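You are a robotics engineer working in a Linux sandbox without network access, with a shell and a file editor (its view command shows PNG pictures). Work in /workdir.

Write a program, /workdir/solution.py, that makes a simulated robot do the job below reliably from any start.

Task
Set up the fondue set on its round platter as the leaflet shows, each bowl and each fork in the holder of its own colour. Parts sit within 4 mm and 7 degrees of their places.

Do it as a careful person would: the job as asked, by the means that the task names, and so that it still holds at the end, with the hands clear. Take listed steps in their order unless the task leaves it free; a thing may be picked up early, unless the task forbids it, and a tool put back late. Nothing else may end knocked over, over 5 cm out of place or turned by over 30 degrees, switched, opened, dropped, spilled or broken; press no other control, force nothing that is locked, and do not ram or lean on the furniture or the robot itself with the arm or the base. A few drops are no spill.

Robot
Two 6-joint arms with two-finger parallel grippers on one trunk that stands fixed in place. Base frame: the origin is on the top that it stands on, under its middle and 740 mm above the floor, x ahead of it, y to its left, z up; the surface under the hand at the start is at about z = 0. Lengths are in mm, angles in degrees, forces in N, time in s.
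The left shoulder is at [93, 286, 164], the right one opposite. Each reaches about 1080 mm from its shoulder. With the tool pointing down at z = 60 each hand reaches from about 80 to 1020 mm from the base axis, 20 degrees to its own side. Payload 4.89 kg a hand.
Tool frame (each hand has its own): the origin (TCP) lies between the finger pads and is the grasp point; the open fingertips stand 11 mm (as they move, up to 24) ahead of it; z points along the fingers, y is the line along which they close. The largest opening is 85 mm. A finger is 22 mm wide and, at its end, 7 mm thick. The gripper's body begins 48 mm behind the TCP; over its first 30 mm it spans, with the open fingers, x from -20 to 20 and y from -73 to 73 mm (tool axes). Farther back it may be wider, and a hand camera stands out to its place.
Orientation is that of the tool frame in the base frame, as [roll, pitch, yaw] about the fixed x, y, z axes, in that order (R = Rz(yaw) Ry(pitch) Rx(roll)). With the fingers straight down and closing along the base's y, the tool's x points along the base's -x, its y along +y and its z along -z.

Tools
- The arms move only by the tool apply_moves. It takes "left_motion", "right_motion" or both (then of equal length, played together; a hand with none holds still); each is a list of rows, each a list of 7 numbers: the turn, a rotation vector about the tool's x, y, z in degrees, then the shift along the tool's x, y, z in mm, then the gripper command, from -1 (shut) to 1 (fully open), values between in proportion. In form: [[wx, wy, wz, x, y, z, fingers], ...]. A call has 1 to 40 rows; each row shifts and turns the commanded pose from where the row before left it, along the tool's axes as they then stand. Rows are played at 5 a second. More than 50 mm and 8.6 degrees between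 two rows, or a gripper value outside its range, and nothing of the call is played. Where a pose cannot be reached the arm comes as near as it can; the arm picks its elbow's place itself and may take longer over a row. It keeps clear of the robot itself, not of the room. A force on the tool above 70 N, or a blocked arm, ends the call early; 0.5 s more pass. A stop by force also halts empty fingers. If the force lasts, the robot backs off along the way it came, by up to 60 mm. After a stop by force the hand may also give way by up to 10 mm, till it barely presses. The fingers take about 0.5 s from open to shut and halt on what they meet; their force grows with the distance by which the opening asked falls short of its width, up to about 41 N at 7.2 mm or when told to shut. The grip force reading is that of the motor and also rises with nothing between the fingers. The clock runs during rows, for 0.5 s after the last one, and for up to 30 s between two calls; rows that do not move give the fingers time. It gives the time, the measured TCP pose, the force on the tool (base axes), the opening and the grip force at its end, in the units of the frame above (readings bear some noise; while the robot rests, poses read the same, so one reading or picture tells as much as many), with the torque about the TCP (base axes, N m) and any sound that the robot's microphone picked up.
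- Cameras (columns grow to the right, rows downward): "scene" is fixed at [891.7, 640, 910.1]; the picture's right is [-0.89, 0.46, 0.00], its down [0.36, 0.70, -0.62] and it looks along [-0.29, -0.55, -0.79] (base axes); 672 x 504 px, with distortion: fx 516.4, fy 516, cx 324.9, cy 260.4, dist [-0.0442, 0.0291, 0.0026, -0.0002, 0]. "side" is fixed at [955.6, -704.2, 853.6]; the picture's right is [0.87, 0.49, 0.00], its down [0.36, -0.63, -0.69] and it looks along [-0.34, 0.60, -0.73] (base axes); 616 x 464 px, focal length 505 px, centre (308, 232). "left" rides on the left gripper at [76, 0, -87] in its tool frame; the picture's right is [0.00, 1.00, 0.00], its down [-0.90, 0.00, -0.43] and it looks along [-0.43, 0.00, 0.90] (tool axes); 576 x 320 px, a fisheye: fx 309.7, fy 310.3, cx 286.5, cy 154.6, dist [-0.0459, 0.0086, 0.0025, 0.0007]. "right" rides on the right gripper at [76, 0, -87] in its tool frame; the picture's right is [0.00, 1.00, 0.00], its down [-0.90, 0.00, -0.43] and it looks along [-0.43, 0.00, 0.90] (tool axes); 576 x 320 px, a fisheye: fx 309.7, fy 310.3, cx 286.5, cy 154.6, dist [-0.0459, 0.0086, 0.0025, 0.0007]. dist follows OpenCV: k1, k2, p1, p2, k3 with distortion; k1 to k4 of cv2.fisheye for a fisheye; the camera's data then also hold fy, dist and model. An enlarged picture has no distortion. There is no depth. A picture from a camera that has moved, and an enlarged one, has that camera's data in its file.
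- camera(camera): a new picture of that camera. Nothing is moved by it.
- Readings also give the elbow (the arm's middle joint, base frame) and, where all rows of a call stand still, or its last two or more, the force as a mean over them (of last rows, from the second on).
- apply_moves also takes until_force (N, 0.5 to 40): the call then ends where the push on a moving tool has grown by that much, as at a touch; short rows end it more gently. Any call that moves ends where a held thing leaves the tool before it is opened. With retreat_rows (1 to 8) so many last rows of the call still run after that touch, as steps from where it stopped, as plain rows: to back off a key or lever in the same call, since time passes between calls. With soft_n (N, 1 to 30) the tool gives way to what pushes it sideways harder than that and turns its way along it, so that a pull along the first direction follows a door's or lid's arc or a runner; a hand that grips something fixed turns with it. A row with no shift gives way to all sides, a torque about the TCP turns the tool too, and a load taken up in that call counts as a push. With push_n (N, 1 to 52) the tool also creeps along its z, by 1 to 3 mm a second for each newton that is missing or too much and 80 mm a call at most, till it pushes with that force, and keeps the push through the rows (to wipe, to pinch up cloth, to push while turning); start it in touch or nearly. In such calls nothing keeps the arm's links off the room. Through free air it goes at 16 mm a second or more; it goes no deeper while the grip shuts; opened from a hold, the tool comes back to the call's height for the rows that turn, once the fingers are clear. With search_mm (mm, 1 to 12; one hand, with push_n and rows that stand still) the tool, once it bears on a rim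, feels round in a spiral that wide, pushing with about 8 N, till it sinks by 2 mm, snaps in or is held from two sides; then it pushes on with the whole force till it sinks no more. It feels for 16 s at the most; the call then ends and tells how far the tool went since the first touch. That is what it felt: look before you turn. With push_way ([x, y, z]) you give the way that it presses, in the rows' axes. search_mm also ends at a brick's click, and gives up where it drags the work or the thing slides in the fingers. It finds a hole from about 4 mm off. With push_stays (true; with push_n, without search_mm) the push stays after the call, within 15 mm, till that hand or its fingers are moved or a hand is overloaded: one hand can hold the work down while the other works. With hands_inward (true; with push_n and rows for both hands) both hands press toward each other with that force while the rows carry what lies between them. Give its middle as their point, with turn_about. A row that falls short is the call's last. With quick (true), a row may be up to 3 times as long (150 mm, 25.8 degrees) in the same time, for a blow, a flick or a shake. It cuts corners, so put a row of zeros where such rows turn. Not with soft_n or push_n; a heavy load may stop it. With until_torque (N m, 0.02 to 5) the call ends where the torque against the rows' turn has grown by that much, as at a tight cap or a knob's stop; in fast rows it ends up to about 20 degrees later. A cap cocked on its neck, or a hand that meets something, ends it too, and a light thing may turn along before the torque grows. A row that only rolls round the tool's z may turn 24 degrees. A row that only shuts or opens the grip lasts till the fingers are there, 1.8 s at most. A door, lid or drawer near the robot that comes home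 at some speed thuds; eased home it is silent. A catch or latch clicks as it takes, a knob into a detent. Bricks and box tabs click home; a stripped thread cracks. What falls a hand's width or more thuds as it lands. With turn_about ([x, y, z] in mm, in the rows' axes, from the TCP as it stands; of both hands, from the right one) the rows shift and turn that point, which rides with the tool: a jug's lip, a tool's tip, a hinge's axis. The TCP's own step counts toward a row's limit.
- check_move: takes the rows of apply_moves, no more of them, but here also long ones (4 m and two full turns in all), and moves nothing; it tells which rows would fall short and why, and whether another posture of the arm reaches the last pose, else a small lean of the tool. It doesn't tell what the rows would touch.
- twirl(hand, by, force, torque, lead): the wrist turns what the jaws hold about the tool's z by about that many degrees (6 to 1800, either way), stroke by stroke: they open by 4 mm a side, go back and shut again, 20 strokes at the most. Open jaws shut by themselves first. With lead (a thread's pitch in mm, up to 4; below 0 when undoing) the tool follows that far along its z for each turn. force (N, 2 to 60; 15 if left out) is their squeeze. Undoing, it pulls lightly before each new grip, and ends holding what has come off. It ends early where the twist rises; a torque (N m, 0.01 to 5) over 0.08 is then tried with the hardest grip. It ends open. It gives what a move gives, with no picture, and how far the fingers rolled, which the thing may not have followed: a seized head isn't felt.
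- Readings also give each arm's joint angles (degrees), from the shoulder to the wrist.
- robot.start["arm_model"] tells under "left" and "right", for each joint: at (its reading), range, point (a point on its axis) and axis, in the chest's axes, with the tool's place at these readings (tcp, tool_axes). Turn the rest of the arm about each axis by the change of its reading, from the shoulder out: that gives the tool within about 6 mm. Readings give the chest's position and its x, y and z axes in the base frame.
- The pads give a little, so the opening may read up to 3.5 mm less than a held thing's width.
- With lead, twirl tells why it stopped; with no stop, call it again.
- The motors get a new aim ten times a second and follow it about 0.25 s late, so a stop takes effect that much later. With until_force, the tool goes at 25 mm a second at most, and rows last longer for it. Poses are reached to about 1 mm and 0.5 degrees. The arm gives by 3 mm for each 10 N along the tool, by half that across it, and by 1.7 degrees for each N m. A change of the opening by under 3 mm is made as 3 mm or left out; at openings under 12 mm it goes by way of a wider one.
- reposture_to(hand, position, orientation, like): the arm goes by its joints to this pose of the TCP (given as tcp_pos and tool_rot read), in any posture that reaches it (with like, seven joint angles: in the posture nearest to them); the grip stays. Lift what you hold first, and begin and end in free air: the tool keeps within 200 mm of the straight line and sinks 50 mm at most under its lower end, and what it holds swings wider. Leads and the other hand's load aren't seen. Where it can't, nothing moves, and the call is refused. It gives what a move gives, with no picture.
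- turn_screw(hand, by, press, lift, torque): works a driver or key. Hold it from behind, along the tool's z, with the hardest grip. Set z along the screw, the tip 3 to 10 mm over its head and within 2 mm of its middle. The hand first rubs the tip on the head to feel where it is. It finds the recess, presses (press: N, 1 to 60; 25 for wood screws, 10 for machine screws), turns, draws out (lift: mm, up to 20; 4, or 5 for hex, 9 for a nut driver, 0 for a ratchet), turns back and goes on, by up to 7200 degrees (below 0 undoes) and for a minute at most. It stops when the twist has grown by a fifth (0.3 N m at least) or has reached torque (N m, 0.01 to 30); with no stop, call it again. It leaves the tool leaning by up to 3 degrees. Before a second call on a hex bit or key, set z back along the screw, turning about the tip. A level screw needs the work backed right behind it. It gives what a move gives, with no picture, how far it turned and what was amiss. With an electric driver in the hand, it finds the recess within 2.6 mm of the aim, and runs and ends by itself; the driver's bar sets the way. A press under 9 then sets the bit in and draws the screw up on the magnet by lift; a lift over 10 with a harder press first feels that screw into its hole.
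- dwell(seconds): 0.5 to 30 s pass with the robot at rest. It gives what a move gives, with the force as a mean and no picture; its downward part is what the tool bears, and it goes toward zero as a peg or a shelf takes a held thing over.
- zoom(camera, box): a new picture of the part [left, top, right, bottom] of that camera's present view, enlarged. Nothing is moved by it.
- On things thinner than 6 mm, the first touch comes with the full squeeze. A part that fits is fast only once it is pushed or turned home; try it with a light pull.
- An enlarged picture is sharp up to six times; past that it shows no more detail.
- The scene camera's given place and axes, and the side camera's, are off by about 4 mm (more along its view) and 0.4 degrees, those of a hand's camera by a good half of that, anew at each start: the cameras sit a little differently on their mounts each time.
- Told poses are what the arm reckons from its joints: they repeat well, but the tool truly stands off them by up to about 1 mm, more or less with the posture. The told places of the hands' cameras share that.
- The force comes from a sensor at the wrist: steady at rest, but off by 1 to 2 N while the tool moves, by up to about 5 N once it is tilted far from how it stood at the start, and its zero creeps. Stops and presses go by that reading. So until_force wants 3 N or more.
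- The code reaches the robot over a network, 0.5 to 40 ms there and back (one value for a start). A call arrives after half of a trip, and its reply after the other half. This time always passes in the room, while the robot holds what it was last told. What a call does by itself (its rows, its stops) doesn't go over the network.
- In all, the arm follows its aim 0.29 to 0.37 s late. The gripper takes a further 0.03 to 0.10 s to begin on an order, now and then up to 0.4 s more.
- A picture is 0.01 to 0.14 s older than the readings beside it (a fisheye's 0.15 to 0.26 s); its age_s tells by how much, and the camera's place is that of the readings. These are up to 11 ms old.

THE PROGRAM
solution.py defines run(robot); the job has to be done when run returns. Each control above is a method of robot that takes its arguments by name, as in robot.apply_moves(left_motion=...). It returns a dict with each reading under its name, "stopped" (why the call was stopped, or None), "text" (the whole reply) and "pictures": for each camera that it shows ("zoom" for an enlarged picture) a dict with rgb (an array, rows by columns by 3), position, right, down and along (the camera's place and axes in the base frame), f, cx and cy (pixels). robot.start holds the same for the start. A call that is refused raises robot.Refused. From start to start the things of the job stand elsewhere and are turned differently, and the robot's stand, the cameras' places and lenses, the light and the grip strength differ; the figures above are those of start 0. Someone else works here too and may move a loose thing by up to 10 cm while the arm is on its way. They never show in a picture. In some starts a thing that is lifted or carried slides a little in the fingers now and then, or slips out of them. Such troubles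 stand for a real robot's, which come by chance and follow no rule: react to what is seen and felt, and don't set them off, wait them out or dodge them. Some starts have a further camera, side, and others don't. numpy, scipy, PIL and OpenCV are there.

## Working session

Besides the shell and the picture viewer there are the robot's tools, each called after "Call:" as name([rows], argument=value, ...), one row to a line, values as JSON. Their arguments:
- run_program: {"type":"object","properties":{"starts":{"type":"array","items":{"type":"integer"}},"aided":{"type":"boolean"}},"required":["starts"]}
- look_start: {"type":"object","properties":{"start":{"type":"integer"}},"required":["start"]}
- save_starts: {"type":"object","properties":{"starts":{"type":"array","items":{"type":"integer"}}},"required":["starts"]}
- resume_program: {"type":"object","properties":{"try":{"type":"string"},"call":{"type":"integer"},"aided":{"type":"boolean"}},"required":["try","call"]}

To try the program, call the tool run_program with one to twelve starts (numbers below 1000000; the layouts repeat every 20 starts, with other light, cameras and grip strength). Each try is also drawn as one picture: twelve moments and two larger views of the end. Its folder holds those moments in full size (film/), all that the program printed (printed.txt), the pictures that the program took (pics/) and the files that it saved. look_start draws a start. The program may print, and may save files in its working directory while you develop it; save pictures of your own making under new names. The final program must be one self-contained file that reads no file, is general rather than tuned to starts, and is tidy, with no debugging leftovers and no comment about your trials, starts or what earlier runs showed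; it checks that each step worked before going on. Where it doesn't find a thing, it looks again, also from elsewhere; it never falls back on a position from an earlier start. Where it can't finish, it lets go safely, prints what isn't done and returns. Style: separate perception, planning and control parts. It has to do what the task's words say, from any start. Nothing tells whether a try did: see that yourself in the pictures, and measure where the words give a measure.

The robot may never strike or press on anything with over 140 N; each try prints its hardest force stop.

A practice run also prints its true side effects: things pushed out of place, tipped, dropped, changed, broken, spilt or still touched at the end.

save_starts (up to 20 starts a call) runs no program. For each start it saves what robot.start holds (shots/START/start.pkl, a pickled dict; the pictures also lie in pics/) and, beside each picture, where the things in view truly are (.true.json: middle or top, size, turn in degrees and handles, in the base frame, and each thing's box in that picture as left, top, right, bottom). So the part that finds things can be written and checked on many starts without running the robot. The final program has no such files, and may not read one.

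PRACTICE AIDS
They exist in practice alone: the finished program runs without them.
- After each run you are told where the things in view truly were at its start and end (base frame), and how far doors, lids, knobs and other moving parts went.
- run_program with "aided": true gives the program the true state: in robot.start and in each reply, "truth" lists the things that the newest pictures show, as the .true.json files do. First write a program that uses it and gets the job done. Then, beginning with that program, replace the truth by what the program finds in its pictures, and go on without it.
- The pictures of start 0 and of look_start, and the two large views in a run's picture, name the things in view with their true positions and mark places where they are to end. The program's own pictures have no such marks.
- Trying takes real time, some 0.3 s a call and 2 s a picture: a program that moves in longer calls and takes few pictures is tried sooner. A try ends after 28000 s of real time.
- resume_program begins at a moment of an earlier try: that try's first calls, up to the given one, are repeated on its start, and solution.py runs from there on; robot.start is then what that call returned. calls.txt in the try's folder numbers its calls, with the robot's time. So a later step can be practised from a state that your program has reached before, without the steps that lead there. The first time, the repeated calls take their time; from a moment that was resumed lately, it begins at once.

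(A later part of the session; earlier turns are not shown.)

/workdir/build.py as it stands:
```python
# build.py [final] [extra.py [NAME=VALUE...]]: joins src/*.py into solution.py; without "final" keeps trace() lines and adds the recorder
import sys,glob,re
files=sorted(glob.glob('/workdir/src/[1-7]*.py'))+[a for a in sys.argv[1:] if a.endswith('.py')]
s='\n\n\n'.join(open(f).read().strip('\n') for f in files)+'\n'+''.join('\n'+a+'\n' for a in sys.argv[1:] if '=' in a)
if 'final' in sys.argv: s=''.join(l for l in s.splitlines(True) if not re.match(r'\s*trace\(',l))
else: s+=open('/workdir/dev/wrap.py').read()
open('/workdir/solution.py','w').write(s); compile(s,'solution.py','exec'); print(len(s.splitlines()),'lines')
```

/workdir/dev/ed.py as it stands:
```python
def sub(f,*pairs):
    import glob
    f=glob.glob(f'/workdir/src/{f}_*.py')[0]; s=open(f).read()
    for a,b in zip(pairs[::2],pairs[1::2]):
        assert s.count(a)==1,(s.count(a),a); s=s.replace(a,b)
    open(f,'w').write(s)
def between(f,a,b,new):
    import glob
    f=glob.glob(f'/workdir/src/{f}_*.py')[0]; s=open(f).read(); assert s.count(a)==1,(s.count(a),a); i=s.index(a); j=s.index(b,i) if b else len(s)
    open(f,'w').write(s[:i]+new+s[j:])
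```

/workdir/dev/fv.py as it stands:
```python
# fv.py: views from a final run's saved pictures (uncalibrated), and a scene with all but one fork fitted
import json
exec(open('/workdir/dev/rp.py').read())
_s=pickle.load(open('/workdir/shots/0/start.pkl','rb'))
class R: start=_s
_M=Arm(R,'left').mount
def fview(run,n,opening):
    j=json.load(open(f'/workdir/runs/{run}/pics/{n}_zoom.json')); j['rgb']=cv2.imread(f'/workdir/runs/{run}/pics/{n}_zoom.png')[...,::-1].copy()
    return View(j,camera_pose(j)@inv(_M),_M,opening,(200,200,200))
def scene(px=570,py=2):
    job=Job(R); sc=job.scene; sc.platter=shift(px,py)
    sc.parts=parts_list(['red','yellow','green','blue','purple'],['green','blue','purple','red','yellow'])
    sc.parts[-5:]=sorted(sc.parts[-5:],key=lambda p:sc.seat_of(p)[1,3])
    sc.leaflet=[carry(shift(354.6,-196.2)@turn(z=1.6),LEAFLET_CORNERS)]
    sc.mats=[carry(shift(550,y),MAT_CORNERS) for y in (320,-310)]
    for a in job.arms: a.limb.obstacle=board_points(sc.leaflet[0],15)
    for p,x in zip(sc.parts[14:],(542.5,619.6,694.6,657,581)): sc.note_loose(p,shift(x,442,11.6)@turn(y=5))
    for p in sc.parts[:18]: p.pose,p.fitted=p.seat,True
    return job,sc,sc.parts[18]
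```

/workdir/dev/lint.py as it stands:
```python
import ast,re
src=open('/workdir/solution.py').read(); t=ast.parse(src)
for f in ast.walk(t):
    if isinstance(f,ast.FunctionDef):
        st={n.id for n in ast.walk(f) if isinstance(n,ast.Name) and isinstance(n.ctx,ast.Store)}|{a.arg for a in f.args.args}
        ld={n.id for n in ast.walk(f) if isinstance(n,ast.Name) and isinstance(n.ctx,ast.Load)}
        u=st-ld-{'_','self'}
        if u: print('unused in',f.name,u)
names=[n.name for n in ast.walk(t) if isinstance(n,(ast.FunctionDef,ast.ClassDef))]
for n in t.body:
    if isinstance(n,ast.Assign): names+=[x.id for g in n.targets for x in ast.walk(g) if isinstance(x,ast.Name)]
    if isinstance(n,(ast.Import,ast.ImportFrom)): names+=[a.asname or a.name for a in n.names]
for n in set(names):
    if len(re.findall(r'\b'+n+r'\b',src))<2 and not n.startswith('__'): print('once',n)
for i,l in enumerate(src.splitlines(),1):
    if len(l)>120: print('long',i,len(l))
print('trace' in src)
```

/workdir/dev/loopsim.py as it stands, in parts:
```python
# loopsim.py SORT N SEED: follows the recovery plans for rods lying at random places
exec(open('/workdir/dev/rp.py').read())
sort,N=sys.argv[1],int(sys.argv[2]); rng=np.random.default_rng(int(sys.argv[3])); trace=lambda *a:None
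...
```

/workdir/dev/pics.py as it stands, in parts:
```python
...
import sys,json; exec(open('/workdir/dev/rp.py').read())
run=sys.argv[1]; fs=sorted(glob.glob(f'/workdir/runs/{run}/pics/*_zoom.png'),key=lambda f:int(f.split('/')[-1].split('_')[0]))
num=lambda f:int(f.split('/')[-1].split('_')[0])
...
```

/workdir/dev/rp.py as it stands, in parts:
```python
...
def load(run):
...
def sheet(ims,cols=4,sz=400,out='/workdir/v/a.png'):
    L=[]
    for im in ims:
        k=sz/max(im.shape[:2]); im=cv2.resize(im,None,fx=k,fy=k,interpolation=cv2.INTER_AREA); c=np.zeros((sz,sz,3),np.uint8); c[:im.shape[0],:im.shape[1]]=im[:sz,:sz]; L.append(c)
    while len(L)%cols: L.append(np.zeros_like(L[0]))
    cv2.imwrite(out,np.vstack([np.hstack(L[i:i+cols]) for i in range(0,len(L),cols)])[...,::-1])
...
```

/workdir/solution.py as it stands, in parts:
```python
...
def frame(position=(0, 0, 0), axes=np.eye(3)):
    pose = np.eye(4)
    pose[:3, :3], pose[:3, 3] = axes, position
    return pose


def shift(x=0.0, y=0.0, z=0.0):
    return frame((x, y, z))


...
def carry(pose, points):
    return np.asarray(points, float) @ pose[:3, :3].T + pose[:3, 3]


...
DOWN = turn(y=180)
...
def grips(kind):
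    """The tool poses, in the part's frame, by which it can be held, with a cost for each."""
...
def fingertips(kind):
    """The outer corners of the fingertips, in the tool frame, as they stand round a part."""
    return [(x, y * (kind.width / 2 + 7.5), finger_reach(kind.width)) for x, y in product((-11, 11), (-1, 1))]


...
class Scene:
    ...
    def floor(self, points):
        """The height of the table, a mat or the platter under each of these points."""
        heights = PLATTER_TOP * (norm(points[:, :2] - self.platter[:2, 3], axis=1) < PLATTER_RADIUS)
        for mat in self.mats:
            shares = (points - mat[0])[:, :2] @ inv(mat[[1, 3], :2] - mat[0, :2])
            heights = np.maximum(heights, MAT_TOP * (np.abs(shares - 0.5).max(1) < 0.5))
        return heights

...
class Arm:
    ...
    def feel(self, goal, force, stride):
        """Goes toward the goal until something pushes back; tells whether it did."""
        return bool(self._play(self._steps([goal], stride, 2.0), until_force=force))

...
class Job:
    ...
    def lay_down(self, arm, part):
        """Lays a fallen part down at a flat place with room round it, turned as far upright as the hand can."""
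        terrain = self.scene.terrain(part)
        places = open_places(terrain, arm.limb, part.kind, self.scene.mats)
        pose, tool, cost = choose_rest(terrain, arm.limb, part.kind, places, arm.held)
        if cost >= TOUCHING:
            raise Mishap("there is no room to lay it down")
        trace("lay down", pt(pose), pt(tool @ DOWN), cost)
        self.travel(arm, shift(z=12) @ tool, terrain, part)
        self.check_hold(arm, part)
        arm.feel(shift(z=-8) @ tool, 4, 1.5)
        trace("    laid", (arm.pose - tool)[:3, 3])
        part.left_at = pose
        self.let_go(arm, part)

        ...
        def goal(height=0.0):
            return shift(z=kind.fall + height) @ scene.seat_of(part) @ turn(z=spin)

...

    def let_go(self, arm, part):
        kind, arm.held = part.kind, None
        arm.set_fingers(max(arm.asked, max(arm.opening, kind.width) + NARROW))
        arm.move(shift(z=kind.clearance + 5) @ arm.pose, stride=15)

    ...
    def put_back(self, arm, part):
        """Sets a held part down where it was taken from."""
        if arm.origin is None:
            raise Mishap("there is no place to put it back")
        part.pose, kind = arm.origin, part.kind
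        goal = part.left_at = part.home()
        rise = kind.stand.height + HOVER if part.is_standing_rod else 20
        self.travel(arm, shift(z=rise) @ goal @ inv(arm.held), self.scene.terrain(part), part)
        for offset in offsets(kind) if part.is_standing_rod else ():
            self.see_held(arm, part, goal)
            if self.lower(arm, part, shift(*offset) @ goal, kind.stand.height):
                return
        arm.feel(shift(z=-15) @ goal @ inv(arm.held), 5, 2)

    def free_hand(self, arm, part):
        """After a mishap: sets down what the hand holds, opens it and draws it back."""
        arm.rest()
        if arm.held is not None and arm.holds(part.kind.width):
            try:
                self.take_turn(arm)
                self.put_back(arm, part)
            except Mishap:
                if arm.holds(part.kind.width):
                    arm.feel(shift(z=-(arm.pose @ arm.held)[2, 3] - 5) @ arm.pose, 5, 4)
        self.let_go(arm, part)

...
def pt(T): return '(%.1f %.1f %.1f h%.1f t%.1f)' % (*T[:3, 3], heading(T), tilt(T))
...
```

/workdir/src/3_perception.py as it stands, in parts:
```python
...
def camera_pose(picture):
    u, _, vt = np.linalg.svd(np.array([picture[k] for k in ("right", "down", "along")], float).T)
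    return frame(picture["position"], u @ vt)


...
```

View /workdir/runs/062_start608/film.png

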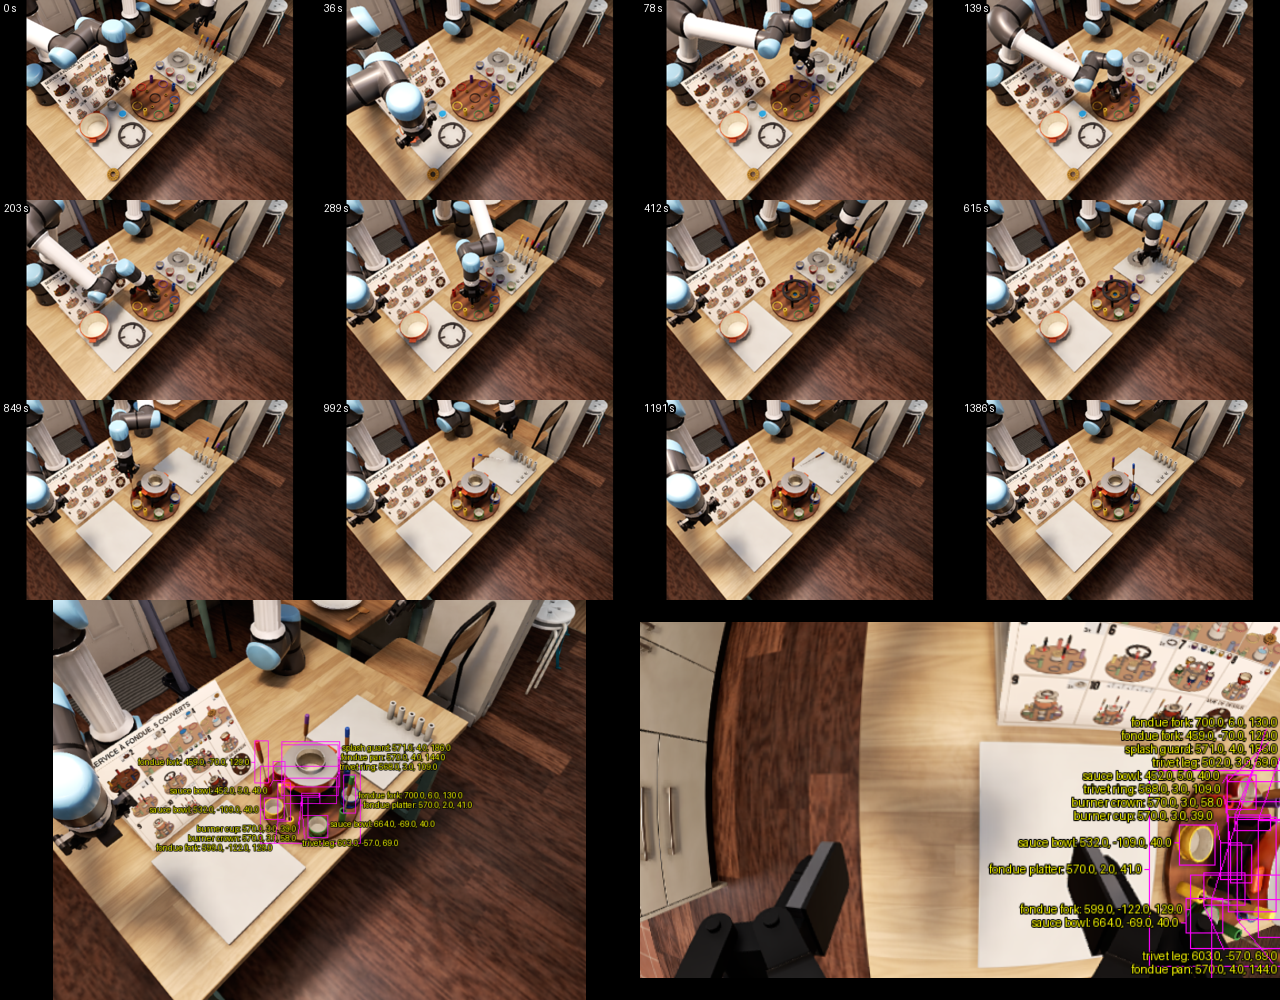

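```bash
cd /workdir; sed -n '/^def fingertips/,/^def /p' src/*.py | head -8; python3 - <<'E'
exec(open('/workdir/dev/ed.py').read())
sub(7,"""        arm.feel(shift(z=-8) @ tool, 4, 1.5)
""","""        self.set_down(arm, part, shift(z=-8) @ tool, 1.5)
""","""        arm.feel(shift(z=-15) @ goal @ inv(arm.held), 5, 2)
""","""        self.set_down(arm, part, shift(z=-15) @ goal @ inv(arm.held), 2)
""","""                    arm.feel(shift(z=-(arm.pose @ arm.held)[2, 3] - 5) @ arm.pose, 5, 4)
""","""                    self.set_down(arm, part, shift(z=-(arm.pose @ arm.held)[2, 3] - 5) @ arm.pose, 4)
""","""    def let_go(self, arm, part):
""","""    def set_down(self, arm, part, lowest, stride):
        \"\"\"Lowers the held part until it touches, at most to this tool pose; the fingertips stay off the floor.\"\"\"
        tips = carry(lowest, fingertips(part.kind))
        short = max(self.scene.floor(tips) + 1.5 - tips[:, 2])
        arm.feel(shift(z=max(short, 0.0)) @ lowest, 5, stride)

    def let_go(self, arm, part):
""")
E
python3 build.py >/dev/null; cat > /tmp/s.py <<'E'
exec(open('/workdir/dev/fv.py').read())
job,sc,part=scene(); arm=job.arms[0]
arm.feel=lambda goal,f,s: print(pt(goal@DOWN),'tips',carry(goal,fingertips(part.kind))[:,2].min().round(1))
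tool=frame([442.8,363.3,39.5],Rotation.from_euler('xyz',[179.9,-20.1,80],degrees=True).as_matrix())
job.set_down(arm,part,shift(z=-8)@tool,1.5); job.set_down(arm,part,shift(-100,0,-8)@tool,1.5)
for part in sc.parts[:14]:
    k=part.kind; g=grips(k)[0][0]; print(part.name,round((shift(z=12)@g)[2,3],1),end=' -> '); job.set_down(arm,part,shift(500,300,12-15)@g,2)
E
python3 /tmp/s.py; rm -rf dev/src_v12; cp -r src dev/src_v12; python3 build.py final && python3 dev/lint.py; cp solution.py dev/final_v12.py
```

```text
def fingertips(kind):
    """The outer corners of the fingertips, in the tool frame, as they stand round a part."""
    return [(x, y * (kind.width / 2 + 7.5), finger_reach(kind.width)) for x, y in product((-11, 11), (-1, 1))]


def restings(kind, held):
(442.8 363.3 40.4 h-100.0 t20.1) tips 13.5
(342.8 363.3 31.5 h-100.0 t20.1) tips 4.6
cup 42.2 -> (492.3 300.0 35.9 h-0.0 t40.0) tips 13.5
tin 42.9 -> (489.2 300.0 37.3 h-0.0 t40.0) tips 13.5
crown 36.6 -> (490.5 300.0 35.5 h-0.0 t40.0) tips 13.5
leg 76.7 -> (489.3 300.0 61.7 h-0.0 t40.0) tips 35.8
leg 76.7 -> (489.3 300.0 61.7 h-0.0 t40.0) tips 35.8
leg 76.7 -> (489.3 300.0 61.7 h-0.0 t40.0) tips 35.8
trivet 38.1 -> (557.6 333.2 38.1 h120.0 t0.0) tips 13.5
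red bowl 47.3 -> (492.2 300.0 36.0 h-0.0 t40.0) tips 13.5
yellow bowl 47.3 -> (492.2 300.0 36.0 h-0.0 t40.0) tips 13.5
green bowl 47.3 -> (492.2 300.0 36.0 h-0.0 t40.0) tips 13.5
blue bowl 47.3 -> (492.2 300.0 36.0 h-0.0 t40.0) tips 13.5
purple bowl 47.3 -> (492.2 300.0 36.0 h-0.0 t40.0) tips 13.5
pan 74.5 -> (551.0 249.0 59.5 h45.0 t0.0) tips 35.0
guard 48.0 -> (538.7 300.0 38.0 h90.0 t0.0) tips 13.5
2120 lines
False
```

Call:
run_program(starts=[621,623,625,627,629,632])

```text
start 621: the program ran to its end; ended at 1217 s after 595 calls; force stops 0; side effects: none; picture: runs/063_start621/film.png
truly, at the start (base frame, mm): fondue platter middle [530.0, 5.0, 41.0], turned 90.0 degrees; burner cup middle [423.0, -208.0, 29.0], turned 90.0 degrees; fuel gel tin middle [510.0, -205.0, 23.0], turned 90.0 degrees; burner crown middle [675.0, -410.0, 20.0], turned 90.0 degrees; trivet leg middle [680.0, 292.0, 59.0], turned 90.0 degrees; trivet leg middle [680.0, 338.0, 59.0], turned 90.0 degrees; trivet leg middle [680.0, 384.0, 59.0], turned 90.0 degrees; trivet ring middle [633.0, -255.0, 17.0], turned 90.0 degrees; fondue pan middle [475.0, -365.0, 48.0], turned 135.0 degrees; splash guard middle [465.0, 355.0, 25.0], turned 90.0 degrees; sauce bowl middle [507.0, 214.0, 30.0], turned 90.0 degrees; fondue fork middle [629.0, 442.0, 119.0], turned 90.0 degrees; sauce bowl middle [596.0, 383.0, 30.0], turned -7.0 degrees; fondue fork middle [553.0, 442.0, 119.0], turned 90.0 degrees; sauce bowl middle [680.0, 214.0, 30.0], turned 90.0 degrees; fondue fork middle [705.0, 442.0, 119.0], turned 90.0 degrees
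truly, at the end (base frame, mm): fondue platter middle [530.0, 5.0, 41.0], turned 90.0 degrees; burner cup middle [529.0, 5.0, 39.0], turned 91.0 degrees; fuel gel tin middle [528.0, 5.0, 37.0], turned 108.0 degrees; burner crown middle [530.0, 5.0, 58.0], turned 135.0 degrees; trivet leg middle [462.0, 5.0, 69.0], turned 106.0 degrees; trivet leg middle [564.0, 64.0, 69.0], turned 15.0 degrees; trivet leg middle [564.0, -54.0, 69.0], turned -45.0 degrees; trivet ring middle [528.0, 5.0, 109.0], turned 90.0 degrees; fondue pan middle [530.0, 5.0, 144.0], turned -90.0 degrees; splash guard middle [530.0, 5.0, 186.0], turned 59.0 degrees; sauce bowl middle [413.0, 5.0, 40.0], turned -60.0 degrees; fondue fork middle [423.0, -72.0, 130.0], turned 36.0 degrees; sauce bowl middle [494.0, -108.0, 40.0], turned 4.0 degrees; fondue fork middle [562.0, -121.0, 129.0], turned 49.0 degrees; sauce bowl middle [625.0, -64.0, 40.0], turned 72.0 degrees; fondue fork middle [660.0, 10.0, 130.0], turned 60.0 degrees
green bowl: the left hand fell short by 245 mm (stopped in row 6 (left hand): the held thing left the tool; the commanded pose is now the measured one)
blue fork: it does not sit in its place
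The fondue set is complete.

start 623: the program ran to its end; ended at 1124 s after 556 calls; force stops 0; side effects: none; picture: runs/063_start623/film.png
truly, at the start (base frame, mm): fondue platter middle [529.0, 0.0, 41.0], turned 91.0 degrees; burner cup middle [429.0, -210.0, 29.0], turned 91.0 degrees; fuel gel tin middle [516.0, -206.0, 23.0], turned 91.0 degrees; burner crown middle [732.0, -412.0, 17.0], turned -89.0 degrees; trivet leg middle [680.0, 292.0, 59.0], turned 90.0 degrees; trivet leg middle [680.0, 338.0, 59.0], turned 90.0 degrees; trivet leg middle [680.0, 384.0, 59.0], turned 90.0 degrees; trivet ring middle [640.0, -253.0, 17.0], turned 91.0 degrees; fondue pan middle [484.0, -366.0, 48.0], turned 136.0 degrees; splash guard middle [465.0, 355.0, 25.0], turned 90.0 degrees; sauce bowl middle [507.0, 214.0, 30.0], turned 90.0 degrees; fondue fork middle [629.0, 442.0, 119.0], turned 90.0 degrees; sauce bowl middle [621.0, 370.0, 30.0], turned -165.0 degrees; fondue fork middle [553.0, 442.0, 119.0], turned 90.0 degrees; sauce bowl middle [680.0, 214.0, 30.0], turned 90.0 degrees; fondue fork middle [705.0, 442.0, 119.0], turned 90.0 degrees
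truly, at the end (base frame, mm): fondue platter middle [529.0, 0.0, 41.0], turned 91.0 degrees; burner cup middle [528.0, -1.0, 39.0], turned 136.0 degrees; fuel gel tin middle [527.0, -1.0, 37.0], turned 87.0 degrees; burner crown middle [528.0, -1.0, 58.0], turned -29.0 degrees; trivet leg middle [460.0, 0.0, 69.0], turned 105.0 degrees; trivet leg middle [563.0, -59.0, 69.0], turned -15.0 degrees; trivet leg middle [562.0, 59.0, 69.0], turned -89.0 degrees; trivet ring middle [526.0, 0.0, 109.0], turned 90.0 degrees; fondue pan middle [528.0, 0.0, 144.0], turned -89.0 degrees; splash guard middle [527.0, 0.0, 186.0], turned 60.0 degrees; sauce bowl middle [411.0, -1.0, 40.0], turned -60.0 degrees; fondue fork middle [423.0, -70.0, 129.0], turned 37.0 degrees; sauce bowl middle [493.0, -113.0, 40.0], turned -138.0 degrees; fondue fork middle [565.0, -124.0, 130.0], turned 49.0 degrees; sauce bowl middle [625.0, -68.0, 40.0], turned 70.0 degrees; fondue fork middle [657.0, 7.0, 130.0], turned 61.0 degrees
red fork: it does not sit in its place
The fondue set is complete.

start 625: the program ran to its end; ended at 1572 s after 757 calls; force stops 0; side effects: none; picture: runs/063_start625/film.png
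truly, at the start (base frame, mm): fondue platter middle [539.0, 5.0, 41.0], turned 89.0 degrees; burner cup middle [423.0, -208.0, 29.0], turned 90.0 degrees; fuel gel tin middle [510.0, -205.0, 23.0], turned 90.0 degrees; burner crown middle [724.0, -419.0, 17.0], turned -45.0 degrees; trivet leg middle [680.0, 292.0, 59.0], turned 90.0 degrees; trivet leg middle [680.0, 338.0, 59.0], turned 90.0 degrees; trivet leg middle [680.0, 384.0, 59.0], turned 90.0 degrees; trivet ring middle [633.0, -255.0, 17.0], turned 90.0 degrees; fondue pan middle [475.0, -365.0, 48.0], turned 135.0 degrees; splash guard middle [465.0, 355.0, 25.0], turned 90.0 degrees; sauce bowl middle [507.0, 214.0, 30.0], turned 90.0 degrees; fondue fork middle [629.0, 442.0, 119.0], turned 90.0 degrees; sauce bowl middle [629.0, 302.0, 30.0], turned 87.0 degrees; fondue fork middle [553.0, 442.0, 119.0], turned 90.0 degrees; sauce bowl middle [680.0, 214.0, 30.0], turned 90.0 degrees; fondue fork middle [705.0, 442.0, 119.0], turned 90.0 degrees
truly, at the end (base frame, mm): fondue platter middle [539.0, 5.0, 41.0], turned 89.0 degrees; burner cup middle [540.0, 5.0, 39.0], turned 75.0 degrees; fuel gel tin middle [541.0, 4.0, 37.0], turned 106.0 degrees; burner crown middle [540.0, 5.0, 58.0], turned 31.0 degrees; trivet leg middle [471.0, 6.0, 69.0], turned 105.0 degrees; trivet leg middle [572.0, -54.0, 69.0], turned -16.0 degrees; trivet leg middle [573.0, 64.0, 69.0], turned -76.0 degrees; trivet ring middle [537.0, 5.0, 109.0], turned 90.0 degrees; fondue pan middle [538.0, 5.0, 144.0], turned -90.0 degrees; splash guard middle [538.0, 5.0, 186.0], turned 60.0 degrees; sauce bowl middle [421.0, 7.0, 40.0], turned -61.0 degrees; fondue fork middle [431.0, -71.0, 130.0], turned 35.0 degrees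; sauce bowl middle [501.0, -106.0, 40.0], turned -7.0 degrees; fondue fork middle [571.0, -120.0, 130.0], turned 48.0 degrees; sauce bowl middle [633.0, -65.0, 40.0], turned 69.0 degrees; fondue fork middle [667.0, 9.0, 130.0], turned 59.0 degrees
trivet: it is no longer between the fingers
green fork: it does not sit in its place
green fork: it is not where it was seen
green fork: it does not sit in its place
The fondue set is complete.

start 627: the program ran to its end; ended at 1059 s after 522 calls; force stops 0; side effects: none; picture: runs/063_start627/film.png
truly, at the start (base frame, mm): fondue platter middle [545.0, 14.0, 41.0], turned 90.0 degrees; burner cup middle [426.0, -214.0, 29.0], turned 91.0 degrees; fuel gel tin middle [512.0, -194.0, 23.0], turned 74.0 degrees; burner crown middle [729.0, -435.0, 18.0], turned -14.0 degrees; trivet leg middle [680.0, 292.0, 59.0], turned 90.0 degrees; trivet leg middle [680.0, 338.0, 59.0], turned 90.0 degrees; trivet leg middle [680.0, 384.0, 59.0], turned 90.0 degrees; trivet ring middle [637.0, -257.0, 17.0], turned 91.0 degrees; fondue pan middle [482.0, -370.0, 48.0], turned 136.0 degrees; splash guard middle [465.0, 355.0, 25.0], turned 90.0 degrees; sauce bowl middle [507.0, 214.0, 30.0], turned 90.0 degrees; fondue fork middle [629.0, 442.0, 119.0], turned 90.0 degrees; sauce bowl middle [588.0, 354.0, 30.0], turned 111.0 degrees; fondue fork middle [553.0, 442.0, 119.0], turned 90.0 degrees; sauce bowl middle [680.0, 214.0, 30.0], turned 90.0 degrees; fondue fork middle [705.0, 442.0, 119.0], turned 90.0 degrees
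truly, at the end (base frame, mm): fondue platter middle [545.0, 14.0, 41.0], turned 90.0 degrees; burner cup middle [545.0, 15.0, 39.0], turned 115.0 degrees; fuel gel tin middle [544.0, 15.0, 37.0], turned 100.0 degrees; burner crown middle [545.0, 15.0, 58.0], turned 64.0 degrees; trivet leg middle [476.0, 14.0, 69.0], turned 105.0 degrees; trivet leg middle [579.0, -45.0, 69.0], turned -15.0 degrees; trivet leg middle [578.0, 74.0, 69.0], turned -75.0 degrees; trivet ring middle [542.0, 14.0, 109.0], turned 90.0 degrees; fondue pan middle [545.0, 14.0, 144.0], turned -89.0 degrees; splash guard middle [545.0, 13.0, 186.0], turned 60.0 degrees; sauce bowl middle [427.0, 14.0, 40.0], turned -60.0 degrees; fondue fork middle [436.0, -64.0, 129.0], turned 37.0 degrees; sauce bowl middle [508.0, -98.0, 40.0], turned 34.0 degrees; fondue fork middle [579.0, -110.0, 130.0], turned 48.0 degrees; sauce bowl middle [640.0, -55.0, 40.0], turned 70.0 degrees; fondue fork middle [675.0, 20.0, 130.0], turned 60.0 degrees
The fondue set is complete.

start 629: the program ran to its end; ended at 1093 s after 533 calls; force stops 0; side effects: none; picture: runs/063_start629/film.png
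truly, at the start (base frame, mm): fondue platter middle [544.0, 8.0, 41.0], turned 90.0 degrees; burner cup middle [423.0, -208.0, 29.0], turned 90.0 degrees; fuel gel tin middle [515.0, -189.0, 23.0], turned -179.0 degrees; burner crown middle [656.0, -466.0, 15.0], turned 39.0 degrees; trivet leg middle [680.0, 292.0, 59.0], turned 90.0 degrees; trivet leg middle [680.0, 338.0, 59.0], turned 90.0 degrees; trivet leg middle [680.0, 384.0, 59.0], turned 90.0 degrees; trivet ring middle [633.0, -255.0, 17.0], turned 90.0 degrees; fondue pan middle [475.0, -365.0, 48.0], turned 135.0 degrees; splash guard middle [465.0, 355.0, 25.0], turned 90.0 degrees; sauce bowl middle [507.0, 214.0, 30.0], turned 90.0 degrees; fondue fork middle [629.0, 442.0, 119.0], turned 90.0 degrees; sauce bowl middle [614.0, 387.0, 30.0], turned 16.0 degrees; fondue fork middle [553.0, 442.0, 119.0], turned 90.0 degrees; sauce bowl middle [680.0, 214.0, 30.0], turned 90.0 degrees; fondue fork middle [705.0, 442.0, 119.0], turned 90.0 degrees
truly, at the end (base frame, mm): fondue platter middle [544.0, 8.0, 41.0], turned 90.0 degrees; burner cup middle [544.0, 8.0, 39.0], turned 105.0 degrees; fuel gel tin middle [545.0, 7.0, 37.0], turned 178.0 degrees; burner crown middle [544.0, 8.0, 58.0], turned 160.0 degrees; trivet leg middle [476.0, 8.0, 69.0], turned 105.0 degrees; trivet leg middle [578.0, -51.0, 69.0], turned -17.0 degrees; trivet leg middle [578.0, 67.0, 69.0], turned -75.0 degrees; trivet ring middle [542.0, 8.0, 109.0], turned 90.0 degrees; fondue pan middle [544.0, 8.0, 144.0], turned -90.0 degrees; splash guard middle [545.0, 8.0, 186.0], turned 60.0 degrees; sauce bowl middle [426.0, 8.0, 40.0], turned -60.0 degrees; fondue fork middle [435.0, -70.0, 129.0], turned 37.0 degrees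; sauce bowl middle [506.0, -105.0, 40.0], turned 28.0 degrees; fondue fork middle [579.0, -117.0, 130.0], turned 48.0 degrees; sauce bowl middle [639.0, -62.0, 40.0], turned 9.0 degrees; fondue fork middle [674.0, 12.0, 130.0], turned 60.0 degrees
green bowl: the fingers met something on the way down
The fondue set is complete.

start 632: the program ran to its end; ended at 1019 s after 493 calls; force stops 0; side effects: none; picture: runs/063_start632/film.png
truly, at the start (base frame, mm): fondue platter middle [530.0, 5.0, 41.0], turned 90.0 degrees; burner cup middle [421.0, -210.0, 29.0], turned 90.0 degrees; fuel gel tin middle [508.0, -207.0, 23.0], turned 90.0 degrees; burner crown middle [706.0, -450.0, 18.0], turned 31.0 degrees; trivet leg middle [680.0, 292.0, 59.0], turned 90.0 degrees; trivet leg middle [680.0, 338.0, 59.0], turned 90.0 degrees; trivet leg middle [680.0, 384.0, 59.0], turned 90.0 degrees; trivet ring middle [654.0, -233.0, 17.0], turned 91.0 degrees; fondue pan middle [508.0, -448.0, 48.0], turned -157.0 degrees; splash guard middle [465.0, 355.0, 25.0], turned 90.0 degrees; sauce bowl middle [507.0, 214.0, 30.0], turned 90.0 degrees; fondue fork middle [629.0, 442.0, 119.0], turned 90.0 degrees; sauce bowl middle [597.0, 334.0, 30.0], turned 126.0 degrees; fondue fork middle [553.0, 442.0, 119.0], turned 90.0 degrees; sauce bowl middle [680.0, 214.0, 30.0], turned 90.0 degrees; fondue fork middle [705.0, 442.0, 119.0], turned 90.0 degrees
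truly, at the end (base frame, mm): fondue platter middle [530.0, 5.0, 41.0], turned 90.0 degrees; burner cup middle [529.0, 4.0, 39.0], turned 77.0 degrees; fuel gel tin middle [529.0, 3.0, 37.0], turned 111.0 degrees; burner crown middle [529.0, 3.0, 58.0], turned 152.0 degrees; trivet leg middle [462.0, 5.0, 69.0], turned 105.0 degrees; trivet leg middle [564.0, 64.0, 69.0], turned 75.0 degrees; trivet leg middle [564.0, -54.0, 69.0], turned -45.0 degrees; trivet ring middle [528.0, 5.0, 109.0], turned 90.0 degrees; fondue pan middle [530.0, 5.0, 144.0], turned -88.0 degrees; splash guard middle [529.0, 6.0, 186.0], turned 59.0 degrees; sauce bowl middle [412.0, 5.0, 40.0], turned 90.0 degrees; fondue fork middle [424.0, -73.0, 130.0], turned 36.0 degrees; sauce bowl middle [493.0, -108.0, 40.0], turned 34.0 degrees; fondue fork middle [565.0, -120.0, 130.0], turned 48.0 degrees; sauce bowl middle [625.0, -64.0, 40.0], turned 70.0 degrees; fondue fork middle [662.0, 12.0, 129.0], turned 60.0 degrees
The fondue set is complete.
```

```bash
cd /workdir; cat > dev/ends.py <<'E'
# ends.py PREFIX: for each run, the last look at the platter by each hand
import sys,json; exec(open('/workdir/dev/rp.py').read())
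ims=[]
for d in sorted(glob.glob(f'/workdir/runs/{sys.argv[1]}_*')):
    fs=sorted(glob.glob(d+'/pics/*_zoom.png'),key=lambda f:int(f.split('/')[-1].split('_')[0]))[-12:]
    for f in (fs[3],fs[9]):
        im=cv2.imread(f)[...,::-1].copy(); h,w=im.shape[:2]; j=json.load(open(f[:-3]+'json'))
        p=inv(camera_pose(j))@[540,5,70,1]; u,v=int(j['cx']+j['f']*p[0]/p[2]),int(j['cy']+j['f']*p[1]/p[2]); r=int(j['f']*0.46)
        im=cv2.getRectSubPix(im,(2*r,2*r),(u,v)); im=cv2.resize(im,(400,400)); cv2.putText(im,d[-3:],(3,22),0,.8,(255,255,0),2); ims.append(im)
sheet(ims,4,400)
E
python3 dev/ends.py 063
```

```text
(no output)
```

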